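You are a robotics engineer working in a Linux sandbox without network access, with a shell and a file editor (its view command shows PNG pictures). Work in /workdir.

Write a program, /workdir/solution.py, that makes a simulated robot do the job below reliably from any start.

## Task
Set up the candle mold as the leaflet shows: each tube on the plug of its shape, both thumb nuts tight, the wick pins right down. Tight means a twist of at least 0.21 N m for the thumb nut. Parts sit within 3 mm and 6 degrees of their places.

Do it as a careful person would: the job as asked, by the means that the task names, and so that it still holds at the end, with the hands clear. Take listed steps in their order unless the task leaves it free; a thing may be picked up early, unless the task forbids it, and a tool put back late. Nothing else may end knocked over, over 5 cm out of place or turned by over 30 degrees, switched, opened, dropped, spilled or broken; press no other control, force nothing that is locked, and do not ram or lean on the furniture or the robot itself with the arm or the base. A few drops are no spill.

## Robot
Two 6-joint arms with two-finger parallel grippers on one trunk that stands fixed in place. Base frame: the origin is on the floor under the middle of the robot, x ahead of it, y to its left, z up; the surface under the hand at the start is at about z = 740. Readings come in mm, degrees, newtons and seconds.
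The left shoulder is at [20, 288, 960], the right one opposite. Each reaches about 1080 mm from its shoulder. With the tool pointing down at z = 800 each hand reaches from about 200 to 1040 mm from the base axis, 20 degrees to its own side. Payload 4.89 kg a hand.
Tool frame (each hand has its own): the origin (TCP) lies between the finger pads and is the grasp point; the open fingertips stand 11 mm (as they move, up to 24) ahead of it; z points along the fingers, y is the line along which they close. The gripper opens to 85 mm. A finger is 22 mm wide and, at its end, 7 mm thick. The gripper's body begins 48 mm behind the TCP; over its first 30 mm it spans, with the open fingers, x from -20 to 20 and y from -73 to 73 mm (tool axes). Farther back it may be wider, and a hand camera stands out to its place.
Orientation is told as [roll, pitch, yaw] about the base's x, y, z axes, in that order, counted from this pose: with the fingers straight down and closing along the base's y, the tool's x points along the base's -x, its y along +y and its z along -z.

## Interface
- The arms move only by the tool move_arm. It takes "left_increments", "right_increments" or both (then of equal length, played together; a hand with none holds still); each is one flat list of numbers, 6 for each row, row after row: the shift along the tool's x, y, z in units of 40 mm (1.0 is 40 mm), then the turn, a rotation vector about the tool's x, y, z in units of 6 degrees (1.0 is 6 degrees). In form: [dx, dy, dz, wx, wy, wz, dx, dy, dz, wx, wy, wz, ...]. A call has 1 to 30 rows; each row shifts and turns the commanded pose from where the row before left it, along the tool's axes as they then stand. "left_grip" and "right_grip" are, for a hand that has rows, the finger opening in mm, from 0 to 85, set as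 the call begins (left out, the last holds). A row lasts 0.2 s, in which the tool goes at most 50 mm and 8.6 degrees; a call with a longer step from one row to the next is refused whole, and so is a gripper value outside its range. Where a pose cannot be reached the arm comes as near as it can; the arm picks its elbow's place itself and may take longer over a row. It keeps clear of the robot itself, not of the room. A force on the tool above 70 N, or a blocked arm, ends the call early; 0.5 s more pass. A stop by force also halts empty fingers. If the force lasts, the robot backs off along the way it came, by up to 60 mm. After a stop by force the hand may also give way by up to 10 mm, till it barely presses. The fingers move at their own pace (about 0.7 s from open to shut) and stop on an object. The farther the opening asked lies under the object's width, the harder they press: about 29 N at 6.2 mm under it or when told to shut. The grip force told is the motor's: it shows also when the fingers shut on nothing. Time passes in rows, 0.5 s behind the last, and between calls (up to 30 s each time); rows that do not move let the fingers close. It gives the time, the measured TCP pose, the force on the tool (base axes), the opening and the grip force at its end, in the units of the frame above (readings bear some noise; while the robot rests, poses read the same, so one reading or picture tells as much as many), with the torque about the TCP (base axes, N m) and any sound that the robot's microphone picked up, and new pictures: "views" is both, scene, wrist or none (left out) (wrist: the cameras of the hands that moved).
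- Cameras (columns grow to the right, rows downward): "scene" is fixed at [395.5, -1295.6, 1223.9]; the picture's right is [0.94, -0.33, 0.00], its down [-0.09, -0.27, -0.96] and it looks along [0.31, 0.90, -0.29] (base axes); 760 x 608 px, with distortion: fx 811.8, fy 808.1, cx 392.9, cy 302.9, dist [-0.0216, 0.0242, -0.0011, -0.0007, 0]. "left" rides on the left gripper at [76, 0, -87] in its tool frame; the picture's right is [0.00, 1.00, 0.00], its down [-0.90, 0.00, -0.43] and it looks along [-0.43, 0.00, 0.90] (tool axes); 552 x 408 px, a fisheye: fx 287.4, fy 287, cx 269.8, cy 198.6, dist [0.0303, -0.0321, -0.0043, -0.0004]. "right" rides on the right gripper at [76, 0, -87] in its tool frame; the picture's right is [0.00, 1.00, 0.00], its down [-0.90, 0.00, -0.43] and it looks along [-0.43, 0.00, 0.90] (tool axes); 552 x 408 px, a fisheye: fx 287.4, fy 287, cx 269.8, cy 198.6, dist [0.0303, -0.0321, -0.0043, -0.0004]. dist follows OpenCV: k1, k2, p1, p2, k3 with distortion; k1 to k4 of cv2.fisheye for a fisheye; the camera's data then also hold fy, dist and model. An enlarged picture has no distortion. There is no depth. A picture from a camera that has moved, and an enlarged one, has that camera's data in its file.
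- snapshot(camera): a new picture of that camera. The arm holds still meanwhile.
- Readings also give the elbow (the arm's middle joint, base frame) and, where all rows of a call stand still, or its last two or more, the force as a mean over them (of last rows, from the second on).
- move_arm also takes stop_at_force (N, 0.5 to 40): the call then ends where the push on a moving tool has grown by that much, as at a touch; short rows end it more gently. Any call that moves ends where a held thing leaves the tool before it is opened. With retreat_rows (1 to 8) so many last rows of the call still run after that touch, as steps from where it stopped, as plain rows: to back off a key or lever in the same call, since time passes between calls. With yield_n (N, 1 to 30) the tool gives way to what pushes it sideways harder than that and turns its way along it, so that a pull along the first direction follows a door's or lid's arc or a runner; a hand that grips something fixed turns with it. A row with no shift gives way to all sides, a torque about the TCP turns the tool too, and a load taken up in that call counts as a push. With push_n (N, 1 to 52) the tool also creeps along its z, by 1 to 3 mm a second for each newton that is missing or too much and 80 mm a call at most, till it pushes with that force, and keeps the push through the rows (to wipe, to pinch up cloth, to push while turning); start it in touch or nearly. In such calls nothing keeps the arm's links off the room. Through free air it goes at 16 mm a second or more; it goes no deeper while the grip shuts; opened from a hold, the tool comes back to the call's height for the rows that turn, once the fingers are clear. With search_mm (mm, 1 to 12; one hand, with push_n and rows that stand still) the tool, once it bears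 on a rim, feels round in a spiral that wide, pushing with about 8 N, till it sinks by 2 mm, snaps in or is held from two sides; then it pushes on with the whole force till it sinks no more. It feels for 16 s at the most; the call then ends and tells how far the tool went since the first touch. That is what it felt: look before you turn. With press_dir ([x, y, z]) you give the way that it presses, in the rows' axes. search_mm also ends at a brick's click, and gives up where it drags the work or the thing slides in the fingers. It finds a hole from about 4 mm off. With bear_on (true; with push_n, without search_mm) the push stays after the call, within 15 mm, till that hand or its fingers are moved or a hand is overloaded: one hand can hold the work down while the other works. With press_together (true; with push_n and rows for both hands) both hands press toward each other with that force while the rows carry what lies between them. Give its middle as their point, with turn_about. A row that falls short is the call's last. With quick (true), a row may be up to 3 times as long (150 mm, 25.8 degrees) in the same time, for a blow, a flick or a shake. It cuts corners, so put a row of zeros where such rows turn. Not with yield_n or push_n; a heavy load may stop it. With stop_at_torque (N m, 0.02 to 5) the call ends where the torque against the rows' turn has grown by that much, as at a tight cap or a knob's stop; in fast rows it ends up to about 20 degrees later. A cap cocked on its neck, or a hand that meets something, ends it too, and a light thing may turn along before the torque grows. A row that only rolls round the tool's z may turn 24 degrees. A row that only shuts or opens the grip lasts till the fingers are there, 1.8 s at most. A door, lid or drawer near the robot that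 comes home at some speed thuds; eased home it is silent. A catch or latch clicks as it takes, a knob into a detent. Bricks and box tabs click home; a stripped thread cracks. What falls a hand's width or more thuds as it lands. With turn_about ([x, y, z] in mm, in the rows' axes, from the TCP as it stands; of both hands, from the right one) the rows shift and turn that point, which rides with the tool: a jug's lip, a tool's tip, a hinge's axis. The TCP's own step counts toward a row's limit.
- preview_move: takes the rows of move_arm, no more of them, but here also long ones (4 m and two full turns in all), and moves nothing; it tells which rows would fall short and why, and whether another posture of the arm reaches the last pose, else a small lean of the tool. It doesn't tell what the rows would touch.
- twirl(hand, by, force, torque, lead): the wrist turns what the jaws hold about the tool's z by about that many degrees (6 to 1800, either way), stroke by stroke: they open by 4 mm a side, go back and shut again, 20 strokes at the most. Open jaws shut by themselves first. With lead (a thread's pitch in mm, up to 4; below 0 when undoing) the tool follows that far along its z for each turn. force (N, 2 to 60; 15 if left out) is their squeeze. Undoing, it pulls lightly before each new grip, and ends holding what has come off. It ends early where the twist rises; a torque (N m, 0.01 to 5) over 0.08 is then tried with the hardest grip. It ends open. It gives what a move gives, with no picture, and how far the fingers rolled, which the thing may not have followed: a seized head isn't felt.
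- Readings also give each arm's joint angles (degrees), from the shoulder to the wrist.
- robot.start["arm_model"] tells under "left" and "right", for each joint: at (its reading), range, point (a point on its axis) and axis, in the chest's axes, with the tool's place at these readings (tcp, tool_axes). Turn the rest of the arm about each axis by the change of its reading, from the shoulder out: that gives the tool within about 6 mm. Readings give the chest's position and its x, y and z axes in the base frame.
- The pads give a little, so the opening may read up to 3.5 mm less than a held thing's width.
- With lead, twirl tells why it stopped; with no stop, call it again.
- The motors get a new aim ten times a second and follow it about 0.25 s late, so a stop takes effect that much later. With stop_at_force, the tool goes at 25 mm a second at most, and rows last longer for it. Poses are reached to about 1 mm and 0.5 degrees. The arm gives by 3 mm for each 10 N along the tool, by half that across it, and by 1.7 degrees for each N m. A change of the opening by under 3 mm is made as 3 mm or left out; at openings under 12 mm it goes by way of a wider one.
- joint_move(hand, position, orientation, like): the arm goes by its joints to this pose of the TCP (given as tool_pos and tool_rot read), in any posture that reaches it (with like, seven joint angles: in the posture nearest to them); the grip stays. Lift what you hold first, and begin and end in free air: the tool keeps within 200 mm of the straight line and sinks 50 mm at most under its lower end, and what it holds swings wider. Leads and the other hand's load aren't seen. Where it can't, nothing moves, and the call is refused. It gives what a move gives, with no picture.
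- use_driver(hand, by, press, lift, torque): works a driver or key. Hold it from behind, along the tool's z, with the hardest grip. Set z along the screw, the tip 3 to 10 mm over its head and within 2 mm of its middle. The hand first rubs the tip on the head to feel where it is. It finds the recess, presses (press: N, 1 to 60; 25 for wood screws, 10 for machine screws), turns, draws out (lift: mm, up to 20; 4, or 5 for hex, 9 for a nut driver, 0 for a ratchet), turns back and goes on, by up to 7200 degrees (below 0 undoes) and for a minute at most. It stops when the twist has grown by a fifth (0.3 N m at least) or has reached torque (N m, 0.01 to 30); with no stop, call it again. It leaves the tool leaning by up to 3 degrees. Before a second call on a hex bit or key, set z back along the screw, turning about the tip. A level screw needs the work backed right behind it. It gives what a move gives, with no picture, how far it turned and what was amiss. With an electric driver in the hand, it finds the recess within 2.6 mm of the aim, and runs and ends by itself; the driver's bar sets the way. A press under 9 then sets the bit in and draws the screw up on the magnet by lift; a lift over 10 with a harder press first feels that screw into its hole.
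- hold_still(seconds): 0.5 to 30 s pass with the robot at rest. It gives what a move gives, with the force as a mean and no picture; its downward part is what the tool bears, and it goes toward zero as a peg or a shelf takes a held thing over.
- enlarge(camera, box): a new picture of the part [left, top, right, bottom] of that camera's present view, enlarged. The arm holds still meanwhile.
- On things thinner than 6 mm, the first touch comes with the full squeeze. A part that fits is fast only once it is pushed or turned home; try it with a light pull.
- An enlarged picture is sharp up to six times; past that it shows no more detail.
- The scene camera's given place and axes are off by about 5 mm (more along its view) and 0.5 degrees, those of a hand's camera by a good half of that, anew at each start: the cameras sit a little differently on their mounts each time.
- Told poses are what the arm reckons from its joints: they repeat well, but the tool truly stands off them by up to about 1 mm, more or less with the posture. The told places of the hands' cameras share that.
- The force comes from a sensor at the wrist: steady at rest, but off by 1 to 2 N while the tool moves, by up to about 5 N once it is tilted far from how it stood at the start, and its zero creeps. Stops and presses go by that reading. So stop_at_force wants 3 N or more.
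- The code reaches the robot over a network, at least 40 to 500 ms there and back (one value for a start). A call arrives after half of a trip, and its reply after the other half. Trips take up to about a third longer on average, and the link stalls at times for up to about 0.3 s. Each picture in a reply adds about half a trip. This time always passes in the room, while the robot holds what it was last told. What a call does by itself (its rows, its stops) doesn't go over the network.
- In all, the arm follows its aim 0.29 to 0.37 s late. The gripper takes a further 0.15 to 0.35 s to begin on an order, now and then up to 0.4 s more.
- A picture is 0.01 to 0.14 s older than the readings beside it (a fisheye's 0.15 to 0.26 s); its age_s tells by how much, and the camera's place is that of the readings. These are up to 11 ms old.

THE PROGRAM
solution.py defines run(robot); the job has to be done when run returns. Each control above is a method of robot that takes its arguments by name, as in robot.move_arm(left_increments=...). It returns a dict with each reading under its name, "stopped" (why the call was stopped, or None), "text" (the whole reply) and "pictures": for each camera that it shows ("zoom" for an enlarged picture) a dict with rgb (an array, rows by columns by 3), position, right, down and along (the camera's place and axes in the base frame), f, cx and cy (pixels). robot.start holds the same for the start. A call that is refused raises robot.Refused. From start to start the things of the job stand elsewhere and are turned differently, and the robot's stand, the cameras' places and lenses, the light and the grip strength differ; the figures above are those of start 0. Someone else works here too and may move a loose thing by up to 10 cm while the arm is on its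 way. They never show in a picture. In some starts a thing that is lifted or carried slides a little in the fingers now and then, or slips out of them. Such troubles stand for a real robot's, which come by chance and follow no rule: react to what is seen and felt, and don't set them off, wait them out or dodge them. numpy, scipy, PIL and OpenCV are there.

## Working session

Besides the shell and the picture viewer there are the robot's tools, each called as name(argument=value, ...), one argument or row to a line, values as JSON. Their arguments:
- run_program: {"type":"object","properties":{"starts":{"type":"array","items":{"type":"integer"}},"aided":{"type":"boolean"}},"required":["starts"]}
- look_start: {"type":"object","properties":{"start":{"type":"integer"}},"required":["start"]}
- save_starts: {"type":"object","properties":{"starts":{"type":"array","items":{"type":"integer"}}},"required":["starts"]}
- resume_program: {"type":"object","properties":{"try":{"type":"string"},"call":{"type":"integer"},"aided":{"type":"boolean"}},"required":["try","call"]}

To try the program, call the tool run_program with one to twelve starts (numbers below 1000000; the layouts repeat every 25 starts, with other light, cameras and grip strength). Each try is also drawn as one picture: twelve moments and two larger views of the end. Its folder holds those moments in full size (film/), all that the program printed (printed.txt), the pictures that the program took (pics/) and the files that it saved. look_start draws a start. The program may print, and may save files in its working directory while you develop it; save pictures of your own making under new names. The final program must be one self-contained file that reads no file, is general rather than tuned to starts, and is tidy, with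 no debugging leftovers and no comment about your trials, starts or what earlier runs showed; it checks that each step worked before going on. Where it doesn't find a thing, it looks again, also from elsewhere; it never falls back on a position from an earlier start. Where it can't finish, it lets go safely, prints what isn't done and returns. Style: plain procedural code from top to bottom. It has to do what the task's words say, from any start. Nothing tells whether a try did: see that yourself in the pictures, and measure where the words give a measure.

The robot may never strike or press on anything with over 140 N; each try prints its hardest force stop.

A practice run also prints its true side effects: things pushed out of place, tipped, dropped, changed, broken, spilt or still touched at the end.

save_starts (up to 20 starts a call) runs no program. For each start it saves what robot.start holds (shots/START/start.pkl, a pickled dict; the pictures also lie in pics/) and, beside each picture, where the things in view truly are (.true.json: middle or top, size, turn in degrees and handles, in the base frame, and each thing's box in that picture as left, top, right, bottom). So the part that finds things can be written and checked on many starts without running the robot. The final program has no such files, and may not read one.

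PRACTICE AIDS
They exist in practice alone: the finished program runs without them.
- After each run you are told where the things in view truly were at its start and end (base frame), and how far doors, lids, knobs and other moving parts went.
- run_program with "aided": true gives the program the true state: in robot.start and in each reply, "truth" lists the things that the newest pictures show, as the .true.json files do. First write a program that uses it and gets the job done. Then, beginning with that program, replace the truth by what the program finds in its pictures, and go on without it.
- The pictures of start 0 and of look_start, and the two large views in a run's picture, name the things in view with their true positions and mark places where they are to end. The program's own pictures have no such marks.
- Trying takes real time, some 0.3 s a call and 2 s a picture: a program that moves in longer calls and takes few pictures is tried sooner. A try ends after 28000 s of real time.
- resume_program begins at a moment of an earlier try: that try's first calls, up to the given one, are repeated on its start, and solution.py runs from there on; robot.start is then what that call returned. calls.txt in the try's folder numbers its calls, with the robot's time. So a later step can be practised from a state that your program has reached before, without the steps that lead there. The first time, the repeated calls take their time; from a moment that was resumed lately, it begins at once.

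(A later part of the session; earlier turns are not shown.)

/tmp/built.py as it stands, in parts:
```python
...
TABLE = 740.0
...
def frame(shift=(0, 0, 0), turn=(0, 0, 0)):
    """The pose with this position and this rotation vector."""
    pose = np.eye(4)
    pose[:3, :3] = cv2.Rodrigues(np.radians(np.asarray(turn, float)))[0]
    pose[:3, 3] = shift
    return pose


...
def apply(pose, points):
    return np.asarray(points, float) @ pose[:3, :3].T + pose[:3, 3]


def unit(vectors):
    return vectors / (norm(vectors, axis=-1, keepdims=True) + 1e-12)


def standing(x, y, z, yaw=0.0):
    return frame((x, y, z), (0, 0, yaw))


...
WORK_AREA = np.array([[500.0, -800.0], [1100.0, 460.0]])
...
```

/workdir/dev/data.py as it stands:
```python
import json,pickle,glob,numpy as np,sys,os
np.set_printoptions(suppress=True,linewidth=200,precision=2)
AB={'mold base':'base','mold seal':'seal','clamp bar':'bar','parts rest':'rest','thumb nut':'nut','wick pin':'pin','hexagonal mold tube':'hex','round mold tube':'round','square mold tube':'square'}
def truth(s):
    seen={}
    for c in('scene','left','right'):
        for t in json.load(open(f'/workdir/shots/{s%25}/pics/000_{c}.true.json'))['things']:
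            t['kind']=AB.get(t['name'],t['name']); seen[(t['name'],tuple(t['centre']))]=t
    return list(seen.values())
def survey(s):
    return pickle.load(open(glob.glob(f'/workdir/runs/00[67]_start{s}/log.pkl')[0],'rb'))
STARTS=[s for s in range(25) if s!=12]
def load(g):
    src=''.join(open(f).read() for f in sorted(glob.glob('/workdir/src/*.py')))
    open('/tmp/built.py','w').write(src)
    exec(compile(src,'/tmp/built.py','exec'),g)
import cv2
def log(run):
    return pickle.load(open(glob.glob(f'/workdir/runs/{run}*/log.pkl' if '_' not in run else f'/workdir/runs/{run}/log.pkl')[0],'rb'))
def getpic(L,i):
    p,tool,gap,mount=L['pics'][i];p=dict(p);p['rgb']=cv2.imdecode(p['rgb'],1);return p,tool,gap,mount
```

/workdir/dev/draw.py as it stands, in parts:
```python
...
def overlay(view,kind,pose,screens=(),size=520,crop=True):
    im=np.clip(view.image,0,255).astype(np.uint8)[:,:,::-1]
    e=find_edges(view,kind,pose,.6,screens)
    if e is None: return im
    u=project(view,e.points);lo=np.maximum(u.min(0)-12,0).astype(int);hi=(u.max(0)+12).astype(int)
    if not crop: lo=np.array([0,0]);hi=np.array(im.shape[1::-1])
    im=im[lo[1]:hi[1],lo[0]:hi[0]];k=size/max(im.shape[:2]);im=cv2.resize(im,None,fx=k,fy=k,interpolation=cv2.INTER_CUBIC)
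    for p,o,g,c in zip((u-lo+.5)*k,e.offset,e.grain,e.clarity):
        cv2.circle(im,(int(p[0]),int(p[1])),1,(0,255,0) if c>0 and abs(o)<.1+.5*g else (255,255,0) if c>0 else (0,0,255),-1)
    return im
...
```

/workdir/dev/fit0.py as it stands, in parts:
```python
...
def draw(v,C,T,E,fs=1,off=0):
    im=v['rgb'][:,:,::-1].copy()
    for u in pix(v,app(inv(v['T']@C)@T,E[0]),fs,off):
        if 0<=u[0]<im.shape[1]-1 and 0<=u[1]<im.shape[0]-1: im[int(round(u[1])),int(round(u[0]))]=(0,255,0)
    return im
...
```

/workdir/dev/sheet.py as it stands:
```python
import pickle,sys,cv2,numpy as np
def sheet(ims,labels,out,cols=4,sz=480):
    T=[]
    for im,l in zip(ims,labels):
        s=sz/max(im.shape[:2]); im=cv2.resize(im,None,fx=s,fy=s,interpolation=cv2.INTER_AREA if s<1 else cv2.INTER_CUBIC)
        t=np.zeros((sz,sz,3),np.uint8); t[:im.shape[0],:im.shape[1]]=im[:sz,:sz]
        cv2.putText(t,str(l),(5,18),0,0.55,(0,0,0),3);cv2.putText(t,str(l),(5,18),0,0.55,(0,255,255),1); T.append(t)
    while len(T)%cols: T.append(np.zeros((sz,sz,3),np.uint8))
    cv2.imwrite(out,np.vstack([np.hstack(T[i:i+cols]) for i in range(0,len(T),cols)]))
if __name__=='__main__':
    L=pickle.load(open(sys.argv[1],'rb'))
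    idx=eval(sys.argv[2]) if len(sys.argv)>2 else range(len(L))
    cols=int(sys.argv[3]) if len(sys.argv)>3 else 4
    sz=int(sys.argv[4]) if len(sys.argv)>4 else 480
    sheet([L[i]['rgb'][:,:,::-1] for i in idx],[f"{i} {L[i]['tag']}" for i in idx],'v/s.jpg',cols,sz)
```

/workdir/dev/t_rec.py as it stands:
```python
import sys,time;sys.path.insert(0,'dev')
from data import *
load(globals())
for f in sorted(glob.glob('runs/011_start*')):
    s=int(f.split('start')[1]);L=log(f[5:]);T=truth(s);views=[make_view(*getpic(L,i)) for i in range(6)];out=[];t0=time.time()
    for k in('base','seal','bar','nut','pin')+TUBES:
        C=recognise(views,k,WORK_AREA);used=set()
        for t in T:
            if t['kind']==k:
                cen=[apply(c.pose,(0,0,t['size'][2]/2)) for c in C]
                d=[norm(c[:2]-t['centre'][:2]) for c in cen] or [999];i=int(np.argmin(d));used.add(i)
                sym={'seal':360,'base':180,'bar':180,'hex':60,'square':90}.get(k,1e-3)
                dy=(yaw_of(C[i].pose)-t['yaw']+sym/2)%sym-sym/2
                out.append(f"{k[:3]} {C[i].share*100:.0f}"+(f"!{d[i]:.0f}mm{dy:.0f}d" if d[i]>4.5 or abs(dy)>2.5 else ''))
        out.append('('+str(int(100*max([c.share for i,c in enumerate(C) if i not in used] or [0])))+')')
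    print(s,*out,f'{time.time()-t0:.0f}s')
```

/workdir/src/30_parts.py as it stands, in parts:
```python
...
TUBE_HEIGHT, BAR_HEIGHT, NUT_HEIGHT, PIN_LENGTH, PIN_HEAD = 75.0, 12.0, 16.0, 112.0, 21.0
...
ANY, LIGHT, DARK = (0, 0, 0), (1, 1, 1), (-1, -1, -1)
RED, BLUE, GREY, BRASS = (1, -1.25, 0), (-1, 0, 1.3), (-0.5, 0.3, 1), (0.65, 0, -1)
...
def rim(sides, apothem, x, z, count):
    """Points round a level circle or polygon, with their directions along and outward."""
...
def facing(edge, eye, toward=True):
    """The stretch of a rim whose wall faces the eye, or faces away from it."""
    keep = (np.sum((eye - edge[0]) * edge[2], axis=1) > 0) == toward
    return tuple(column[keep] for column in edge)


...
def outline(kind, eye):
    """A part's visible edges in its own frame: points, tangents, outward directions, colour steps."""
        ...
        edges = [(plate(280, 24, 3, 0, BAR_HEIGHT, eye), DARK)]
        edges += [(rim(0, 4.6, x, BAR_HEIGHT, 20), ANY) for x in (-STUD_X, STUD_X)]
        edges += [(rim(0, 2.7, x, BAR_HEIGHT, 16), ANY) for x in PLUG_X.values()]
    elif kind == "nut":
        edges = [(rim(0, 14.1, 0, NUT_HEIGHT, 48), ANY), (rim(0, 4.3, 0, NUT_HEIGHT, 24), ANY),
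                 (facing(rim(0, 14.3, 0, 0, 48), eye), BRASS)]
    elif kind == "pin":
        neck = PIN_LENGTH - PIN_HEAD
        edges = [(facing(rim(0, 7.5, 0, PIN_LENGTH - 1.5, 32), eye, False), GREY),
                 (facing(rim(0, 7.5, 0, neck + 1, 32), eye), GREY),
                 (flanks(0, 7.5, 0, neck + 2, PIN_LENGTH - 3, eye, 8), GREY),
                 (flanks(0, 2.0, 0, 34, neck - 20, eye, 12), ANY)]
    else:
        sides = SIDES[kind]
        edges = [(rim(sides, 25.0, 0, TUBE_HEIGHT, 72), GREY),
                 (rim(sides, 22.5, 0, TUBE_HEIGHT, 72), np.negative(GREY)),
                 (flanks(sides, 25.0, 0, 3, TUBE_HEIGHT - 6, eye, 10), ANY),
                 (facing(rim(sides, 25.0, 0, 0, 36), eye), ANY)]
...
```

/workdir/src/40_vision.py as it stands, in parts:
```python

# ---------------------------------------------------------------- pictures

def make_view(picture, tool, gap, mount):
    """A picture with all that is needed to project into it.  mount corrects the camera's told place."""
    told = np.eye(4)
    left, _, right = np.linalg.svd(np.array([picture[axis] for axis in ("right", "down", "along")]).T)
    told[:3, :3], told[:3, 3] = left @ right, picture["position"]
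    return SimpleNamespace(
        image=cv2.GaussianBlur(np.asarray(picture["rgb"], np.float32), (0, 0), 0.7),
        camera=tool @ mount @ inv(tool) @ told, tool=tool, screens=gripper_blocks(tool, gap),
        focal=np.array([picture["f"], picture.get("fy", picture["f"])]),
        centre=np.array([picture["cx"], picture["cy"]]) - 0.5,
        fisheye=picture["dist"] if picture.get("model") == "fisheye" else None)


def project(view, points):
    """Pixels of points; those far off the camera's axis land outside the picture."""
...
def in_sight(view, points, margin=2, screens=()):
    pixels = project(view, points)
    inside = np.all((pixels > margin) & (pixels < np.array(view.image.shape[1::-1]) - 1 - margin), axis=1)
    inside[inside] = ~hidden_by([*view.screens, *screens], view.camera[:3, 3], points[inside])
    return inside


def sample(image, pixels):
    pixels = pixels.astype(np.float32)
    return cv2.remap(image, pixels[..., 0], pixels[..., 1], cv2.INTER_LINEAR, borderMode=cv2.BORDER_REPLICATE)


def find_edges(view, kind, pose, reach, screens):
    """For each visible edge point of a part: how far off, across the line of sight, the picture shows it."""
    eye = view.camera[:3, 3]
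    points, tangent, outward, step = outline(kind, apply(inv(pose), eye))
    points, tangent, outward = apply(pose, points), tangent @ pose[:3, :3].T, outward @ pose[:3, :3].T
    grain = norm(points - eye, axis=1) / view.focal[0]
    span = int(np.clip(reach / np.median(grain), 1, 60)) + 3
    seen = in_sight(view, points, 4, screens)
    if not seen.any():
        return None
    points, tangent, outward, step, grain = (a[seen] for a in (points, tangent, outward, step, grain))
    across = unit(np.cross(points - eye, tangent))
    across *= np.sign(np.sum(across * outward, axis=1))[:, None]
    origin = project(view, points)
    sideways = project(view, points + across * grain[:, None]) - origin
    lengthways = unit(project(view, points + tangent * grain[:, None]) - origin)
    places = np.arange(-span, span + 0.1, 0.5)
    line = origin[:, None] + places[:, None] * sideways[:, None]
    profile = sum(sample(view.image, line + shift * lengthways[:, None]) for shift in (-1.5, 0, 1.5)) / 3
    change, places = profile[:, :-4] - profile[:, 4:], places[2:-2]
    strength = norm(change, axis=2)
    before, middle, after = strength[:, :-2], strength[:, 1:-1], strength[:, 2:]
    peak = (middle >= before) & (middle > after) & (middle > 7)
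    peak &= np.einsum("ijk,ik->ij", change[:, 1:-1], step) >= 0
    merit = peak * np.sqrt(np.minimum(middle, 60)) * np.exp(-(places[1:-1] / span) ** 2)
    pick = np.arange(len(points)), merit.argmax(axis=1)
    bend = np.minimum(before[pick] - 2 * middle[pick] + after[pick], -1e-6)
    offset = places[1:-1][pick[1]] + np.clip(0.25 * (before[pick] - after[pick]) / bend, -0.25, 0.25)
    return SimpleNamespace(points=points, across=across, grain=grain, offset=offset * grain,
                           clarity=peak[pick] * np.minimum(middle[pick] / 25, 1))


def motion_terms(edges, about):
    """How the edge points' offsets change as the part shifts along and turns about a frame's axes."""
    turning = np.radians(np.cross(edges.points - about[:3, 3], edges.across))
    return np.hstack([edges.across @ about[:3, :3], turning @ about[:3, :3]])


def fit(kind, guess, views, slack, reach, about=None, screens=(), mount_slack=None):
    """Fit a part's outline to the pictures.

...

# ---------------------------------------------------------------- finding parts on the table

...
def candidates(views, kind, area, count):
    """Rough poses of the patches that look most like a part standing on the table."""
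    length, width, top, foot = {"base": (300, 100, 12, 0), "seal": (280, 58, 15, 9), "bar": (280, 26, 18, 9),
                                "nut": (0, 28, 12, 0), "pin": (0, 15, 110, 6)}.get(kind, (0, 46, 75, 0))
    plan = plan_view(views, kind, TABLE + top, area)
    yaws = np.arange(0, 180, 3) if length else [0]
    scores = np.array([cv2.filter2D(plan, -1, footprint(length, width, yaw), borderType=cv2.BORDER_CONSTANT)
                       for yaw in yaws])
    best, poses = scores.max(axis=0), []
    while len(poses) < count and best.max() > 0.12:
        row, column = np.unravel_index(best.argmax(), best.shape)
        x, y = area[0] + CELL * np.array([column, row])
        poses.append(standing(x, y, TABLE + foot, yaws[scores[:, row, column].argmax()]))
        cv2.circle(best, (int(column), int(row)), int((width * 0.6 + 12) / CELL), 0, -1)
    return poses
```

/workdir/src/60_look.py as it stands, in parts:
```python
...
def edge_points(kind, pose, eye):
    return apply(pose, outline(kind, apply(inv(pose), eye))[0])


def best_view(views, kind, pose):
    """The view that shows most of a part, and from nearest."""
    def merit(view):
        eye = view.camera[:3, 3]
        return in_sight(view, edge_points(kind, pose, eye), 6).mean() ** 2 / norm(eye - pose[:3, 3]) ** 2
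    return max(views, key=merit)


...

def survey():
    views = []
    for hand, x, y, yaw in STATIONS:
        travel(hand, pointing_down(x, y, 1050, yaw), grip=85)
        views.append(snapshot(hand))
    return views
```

View /workdir/v/s.jpg

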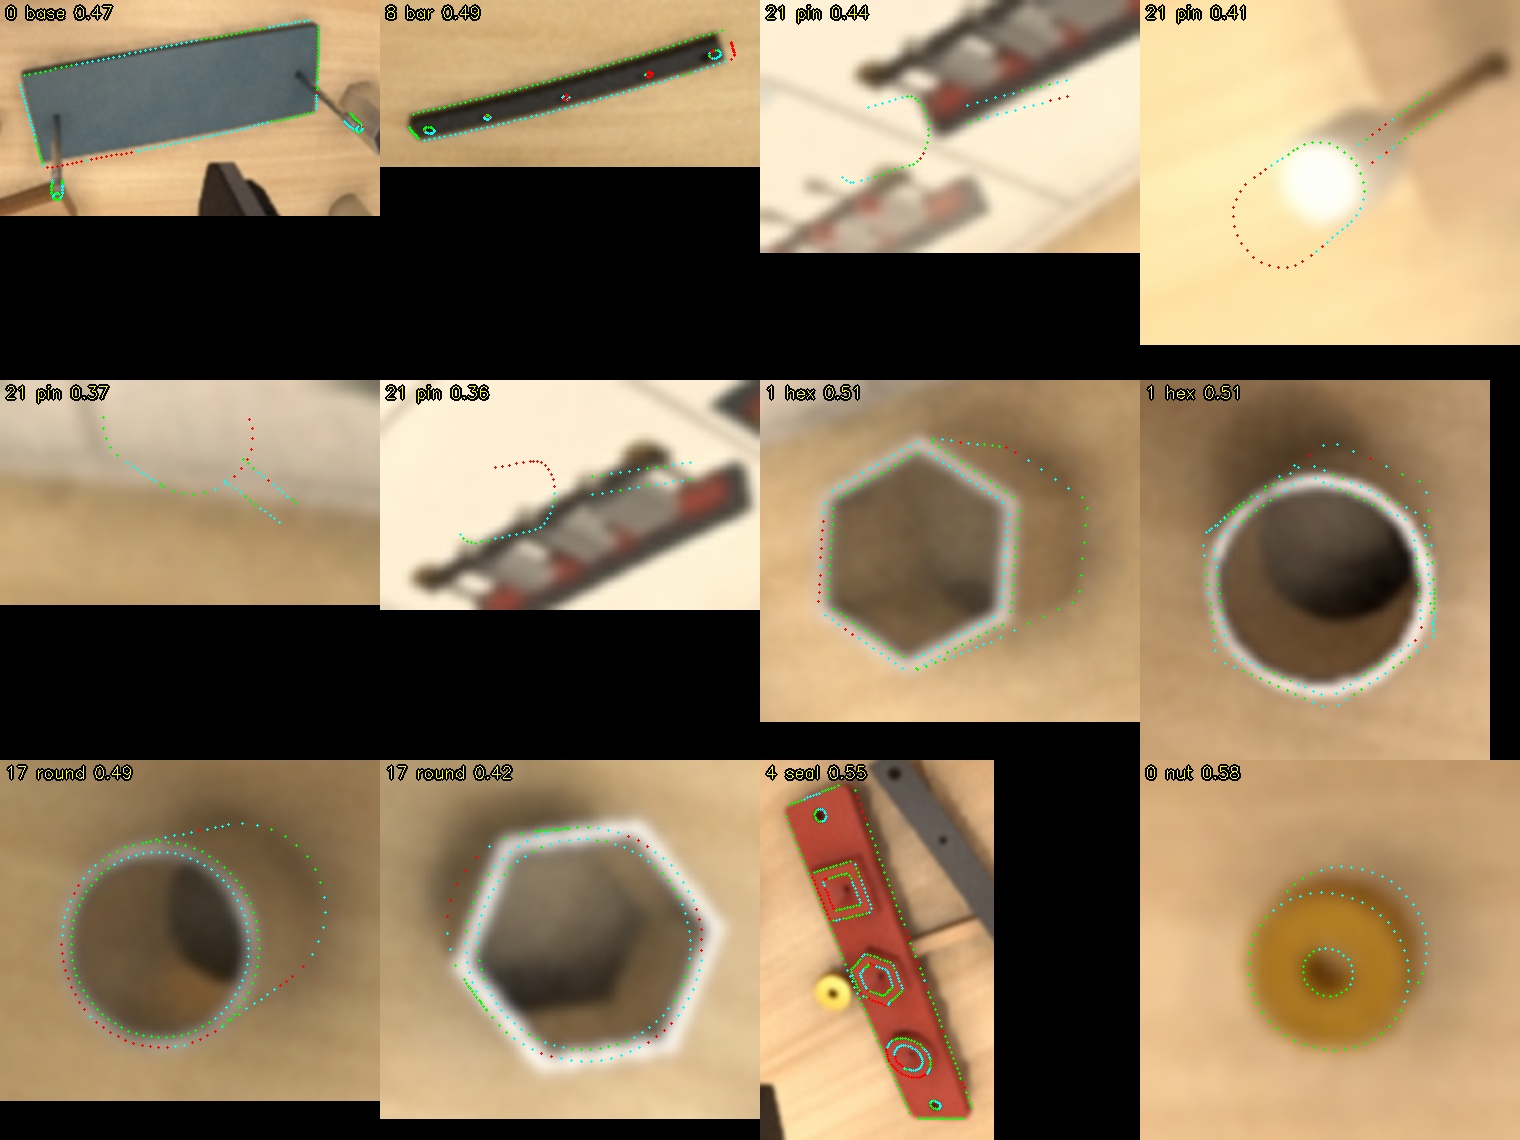

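```bash
cd /workdir && python3 - <<'E'
s=open('src/40_vision.py').read()
a=s.index('def find_edges');b=s.index('# ---------------------------------------------------------------- finding parts on the table')
new='''def find_edges(view, kind, pose, reach, screens):
    """Search across each visible edge point of a part for steps of colour in the picture.

    Row by row the result tells how clear a step there is at each of evenly spaced places, and
    exactly how far off it lies, in mm across the line of sight.
    """
    eye = view.camera[:3, 3]
    points, tangent, outward, colour = outline(kind, apply(inv(pose), eye))
    points, tangent, outward = apply(pose, points), tangent @ pose[:3, :3].T, outward @ pose[:3, :3].T
    seen = in_sight(view, points, 4, screens)
    if not seen.any():
        return None
    points, tangent, outward, colour = (column[seen] for column in (points, tangent, outward, colour))
    grain = norm(points - eye, axis=1) / view.focal[0]
    pitch = np.maximum(grain / 2, reach / PLACES)
    across = unit(np.cross(points - eye, tangent))
    across *= np.sign(np.sum(across * outward, axis=1))[:, None]
    origin = project(view, points)
    sideways = project(view, points + across * pitch[:, None]) - origin
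    lengthways = unit(project(view, points + tangent * grain[:, None]) - origin)
    line = origin[:, None] + np.arange(-PLACES - 3, PLACES + 4)[:, None] * sideways[:, None]
    strips = np.array([sample(view.image, line + shift * lengthways[:, None]) for shift in (-2, -1, 0, 1, 2)])
    profile = strips.mean(axis=0)
    change = profile[:, :-4] - profile[:, 4:]
    strength = norm(change, axis=2)
    before, middle, after = strength[:, :-2], strength[:, 1:-1], strength[:, 2:]
    peak = (middle >= before) & (middle > after) & (np.einsum("ijk,ik->ij", change[:, 1:-1], colour) >= 0)
    slant = norm(strips[0] - strips[-1], axis=2)[:, 3:-3]
    clarity = peak * np.sqrt(np.clip((middle - 3 - 0.7 * slant) / 20, 0, 1))
    vertex = 0.5 * (before - after) / np.minimum(before - 2 * middle + after, -1e-6)
    offset = (np.arange(-PLACES, PLACES + 1) + np.clip(vertex, -0.5, 0.5)) * pitch[:, None]
    return SimpleNamespace(points=points, across=across, grain=grain, pitch=pitch, offset=offset,
                           clarity=clarity * (0.6 + 0.4 * np.minimum(middle / 80, 1)))


def motion_terms(edges, about):
    """How the edge points move across the line of sight as the part shifts along and turns about a frame's axes."""
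    turning = np.radians(np.cross(edges.points - about[:3, 3], edges.across))
    return np.hstack([edges.across @ about[:3, :3], turning @ about[:3, :3]])


def best_jump(terms, clarity, pitch, spread):
    """Of many small moves of a part, the one that puts most of its edge points on steps of colour."""
    merit = cv2.GaussianBlur(cv2.dilate(clarity, np.ones((1, 3))), (7, 1), 1.5)
    merit = np.pad(merit, ((0, 0), (1, 1)))
    random, best = np.random.default_rng(0), np.zeros(len(spread))
    for scale in (1.0, 0.4, 0.15):
        jumps = np.vstack([best, best + random.uniform(-1, 1, (1200, len(spread))) * spread * scale])
        places = np.clip(np.rint(jumps @ terms.T / pitch).astype(int) + PLACES + 1, 0, 2 * PLACES + 2)
        best = jumps[merit[np.arange(len(terms)), places].sum(axis=1).argmax()]
    return best


def fit(kind, guess, views, slack, reach, about=None, screens=(), mount_slack=None):
    """Fit a part's outline to the pictures.

    slack tells how far the guess may be off along and about the axes of the frame `about`, and reach
    how far from the guess an edge is looked for.  With mount_slack the camera's place on the hand is
    fitted too.  The result holds the pose, the share of the visible outline that was matched, the
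    number of matched points and the mount's correction.
    """
    about = guess if about is None else about
    slack = np.concatenate([slack, np.full(6, 1e-6) if mount_slack is None else mount_slack])
    change, pose, mount, matched = np.zeros(12), guess, np.eye(4), np.zeros(1)
    for stage in range(5):
        terms, found = [], []
        for view in views:
            view = SimpleNamespace(**vars(view))
            view.camera = view.tool @ mount @ inv(view.tool) @ view.camera
            edges = find_edges(view, kind, pose, reach * 0.5 ** stage, screens)
            if edges is not None:
                found.append(edges)
                terms.append(np.hstack([motion_terms(edges, about), -motion_terms(edges, view.tool)]))
        if not found:
            break
        terms = np.vstack(terms)
        offsets, grain, pitch, clarities = (np.concatenate([vars(edges)[key] for edges in found])
                                            for key in ("offset", "grain", "pitch", "clarity"))
        noise = 0.1 + 0.5 * grain
        step = best_jump(terms, clarities, pitch, slack * 0.4 ** stage) if stage < 2 else np.zeros(12)
        for width in np.geomspace(6 if stage < 3 else 3, 1.5, 8):
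            width = np.maximum(width * pitch, noise)[:, None]
            weights = clarities / (1 + ((offsets - (terms @ step)[:, None]) / width) ** 2) ** 2
            pick = np.arange(len(terms)), weights.argmax(axis=1)
            weighted = terms.T * 0.2 * weights[pick] / noise ** 2
            step = np.linalg.solve(weighted @ terms + np.diag(slack ** -2),
                                   weighted @ offsets[pick] - change / slack ** 2)
        change += step
        pose = about @ frame(change[:3], change[3:6]) @ inv(about) @ guess
        mount = frame(change[6:9], change[9:])
        matched = np.minimum(clarities[pick] / 0.6, 1) * np.exp(-((offsets[pick] - terms @ step) / (1.5 * noise)) ** 2)
    return SimpleNamespace(pose=pose, share=matched.mean(), support=matched.sum(), mount=mount)


'''
s=s[:a]+new+s[b:]
s=s.replace('''pictures

def make_view''','''pictures

PLACES = 16


def make_view''')
s=s.replace('''        poses.append(standing(x, y, TABLE + foot, yaws[scores[:, row, column].argmax()]))''','''        poses.append((best.max(), standing(x, y, TABLE + foot, yaws[scores[:, row, column].argmax()])))''')
s=s.replace('image=cv2.GaussianBlur(np.asarray(picture["rgb"], np.float32), (0, 0), 0.7)','image=cv2.GaussianBlur(np.asarray(picture["rgb"], np.float32), (0, 0), 0.6)')
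open('src/40_vision.py','w').write(s)
s=open('src/30_parts.py').read()
s=s.replace('''        edges = [(facing(rim(0, 7.5, 0, PIN_LENGTH - 1.5, 32), eye, False), GREY),''','''        edges = [(facing(rim(0, 7.5, 0, PIN_LENGTH - 1.5, 32), eye, False), GREY),
                 (facing(rim(0, 6.0, 0, PIN_LENGTH, 24), eye), LIGHT),''')
open('src/30_parts.py','w').write(s)
s=open('src/60_look.py').read()
a=s.index('def best_view');b=s.index('def survey')
s=s[:a]+'''def best_views(views, kind, pose):
    """Up to three views that show a part well, the fullest and nearest first."""
    def merit(view):
        eye = view.camera[:3, 3]
        return in_sight(view, edge_points(kind, pose, eye), 6).mean() ** 3 / norm(eye - pose[:3, 3]) ** 2
    views = sorted(views, key=merit, reverse=True)
    return [view for view in views[:3] if merit(view) >= 0.45 * merit(views[0])]


def recognise(views, kind, area):
    """Parts of a kind that stand or lie flat in an area, the best matched first."""
    yaws = {"seal": (0, 180), "hex": (0, 20, 40), "square": (0, 22, 45, 67)}.get(kind, (0,))
    slack = {"seal": (12, 10, 8, 12, 4, 4), "bar": (14, 10, 8, 2, 4, 4), "base": (8, 8, 3, 0.5, 0.5, 3),
             "hex": (8, 8, 3, 0.5, 0.5, 12), "square": (8, 8, 3, 0.5, 0.5, 12)}.get(kind, (8, 8, 3, 0.5, 0.5, 0.01))
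    found = []
    for strength, rough in candidates(views, kind, area, 2 if kind in ("base", "seal", "bar") else 8):
        first, *others = best_views(views, kind, rough)
        match = max((fit(kind, rough @ frame(turn=(0, 0, yaw)), [first], slack, 10) for yaw in yaws),
                    key=lambda match: match.share)
        checks = [fit(kind, match.pose, [view], (4, 4, 3, 0.5, 0.5, 1), 6).share for view in others]
        match.share = np.mean([match.share, *checks])
        match.strength=strength
        found.append(match)
    return sorted(found, key=lambda match: -match.share)


'''+s[b:]
open('src/60_look.py','w').write(s)
s=open('dev/draw.py').read()
s=s.replace('''    for p,o,g,c in zip((u-lo+.5)*k,e.offset,e.grain,e.clarity):''','''    j=np.arange(len(u)),(e.clarity/(1+(e.offset/(.1+.5*e.grain[:,None]))**2)**2).argmax(1)
    for p,o,g,c in zip((u-lo+.5)*k,e.offset[j],e.grain,e.clarity[j]):''').replace("(255,255,0) if c>0 else","(255,255,0) if c>0 and abs(o)<.3+1.5*g else")
open('dev/draw.py','w').write(s)
s=open('dev/t_rec.py').read()
s=s.replace("{C[i].share*100:.0f}\"","{C[i].share*100:.0f}\"+(f'/{C[i].strength*100:.0f}' if k=='pin' else '')").replace("out.append('('+str(int(100*max([c.share for i,c in enumerate(C) if i not in used] or [0])))+')')","o=[c for i,c in enumerate(C) if i not in used];out.append('(%.0f%s)'%(100*max([c.share for c in o] or [0]),'/%.0f'%(100*max(c.strength for c in o)) if k=='pin' else ''))").replace('d[i]>4.5','d[i]>7')
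open('dev/t_rec.py','w').write(s)
E
python3 dev/t_rec.py
```

```text
0 bas 80 (36) sea 66 (24) bar 88 (48) nut 67 nut 68 (0) pin 51/79 pin 51/85 pin 54/84 (19/67) rou 60 (40) hex 61!7mm0d (37) squ 66 (22) 10s
1 bas 81 (36) sea 59 (21) bar 60 (43) nut 64 nut 70 (0) pin 46/68 pin 43/72 pin 56/73 (36/63) rou 61 (38) hex 58 (37) squ 63 (25) 10s
13 bas 85 (37) sea 72 (25) bar 70 (52) nut 72 nut 70 (0) pin 60/82 pin 54/87 pin 60/83 (40/58) rou 52 (39) hex 54 (34) squ 56 (24) 10s
17 bas 84 (39) sea 71 (24) bar 86 (45) nut 71 nut 71 (0) pin 46/70 pin 42/66 pin 63/71 (37/65) rou 52 (41) hex 56 (32) squ 68 (26) 10s
2 bas 82 (42) sea 59 (23) bar 86 (48) nut 69 nut 65 (0) pin 48/76 pin 48/67 pin 41/68 (27/64) rou 62 (39) hex 63 (38) squ 60 (26) 9s
21 bas 85 (45) sea 61 (26) bar 90 (54) nut 74 nut 68 (0) pin 49/75 pin 54/80 pin 44/78 (31/70) rou 52 (42) hex 58 (28) squ 56 (24) 8s
22 bas 85 (47) sea 67 (14) bar 89 (48) nut 68 nut 68 (0) pin 48/79 pin 54/82 pin 64/85 (29/80) rou 56 (41) hex 67 (38) squ 66 (30) 9s
4 bas 82 (37) sea 29!9mm1d (21) bar 78 (41) nut 63 nut 68 (0) pin 45/74 pin 43/75 pin 57/81 (16/76) rou 58 (39) hex 58 (31) squ 60 (26) 9s
5 bas 80 (39) sea 57 (24) bar 89 (41) nut 64 nut 64 (0) pin 52/69 pin 53/76 pin 53/81 (26/68) rou 57 (37) hex 61 (39) squ 64 (24) 9s
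7 bas 81 (39) sea 62 (23) bar 90 (47) nut 70 nut 68 (0) pin 45/70 pin 50/72 pin 71/87 (24/63) rou 59!7mm-0d (36) hex 60 (36) squ 68 (23) 8s
8 bas 83 (42) sea 34 (20) bar 69 (46) nut 49 nut 49!7mm-0d (0) pin 53/77 pin 42/70!8mm-0d pin 56/74 (27/75) rou 57 (43) hex 59 (35) squ 58 (25) 9s
9 bas 80 (42) sea 70 (26) bar 69 (53) nut 69 nut 70 (6) pin 43/76 pin 48/82 pin 59/84 (44/64) rou 59 (42) hex 65 (37) squ 68 (30) 10s
```

```bash
cd /workdir && cat > /tmp/a.py <<'E'
import sys;sys.path.insert(0,'dev')
from draw import *
ims=[];lab=[]
for s,k,idx in((4,'seal',[0]),(8,'seal',[0]),(8,'nut',[0]),(9,'pin',[2,3]),(13,'pin',[3])):
    L=log(f'011_start{s}');views=[make_view(*getpic(L,i)) for i in range(6)];C=recognise(views,k,WORK_AREA)
    for i in idx:
      print(s,k,C[i].pose[:3,3],Rotation.from_matrix(C[i].pose[:3,:3]).as_euler('xyz',degrees=True))
      for v in best_views(views,k,C[i].pose)[:2]:
        ims.append(overlay(v,k,C[i].pose,size=380));lab.append(f'{s} {k} {C[i].share:.2f}')
sheet(ims,lab,'v/s.jpg',4,380)
E
python3 /tmp/a.py
```

```text
4 seal [ 801.24 -366.16  751.87] [  3.48   1.29 -12.06]
8 seal [ 709.77 -355.58  749.12] [ 0.25 -0.57 -1.16]
8 nut [ 781.68 -169.89  738.61] [ 0.02 -0.03 -0.  ]
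9 pin [996.82 176.48 745.45] [ 0.02 -0.03 -0.  ]
9 pin [ 924.73 -177.25  745.37] [-0.02 -0.04  0.  ]
13 pin [994.36 181.   746.61] [-0.02  0.04 -0.  ]
```

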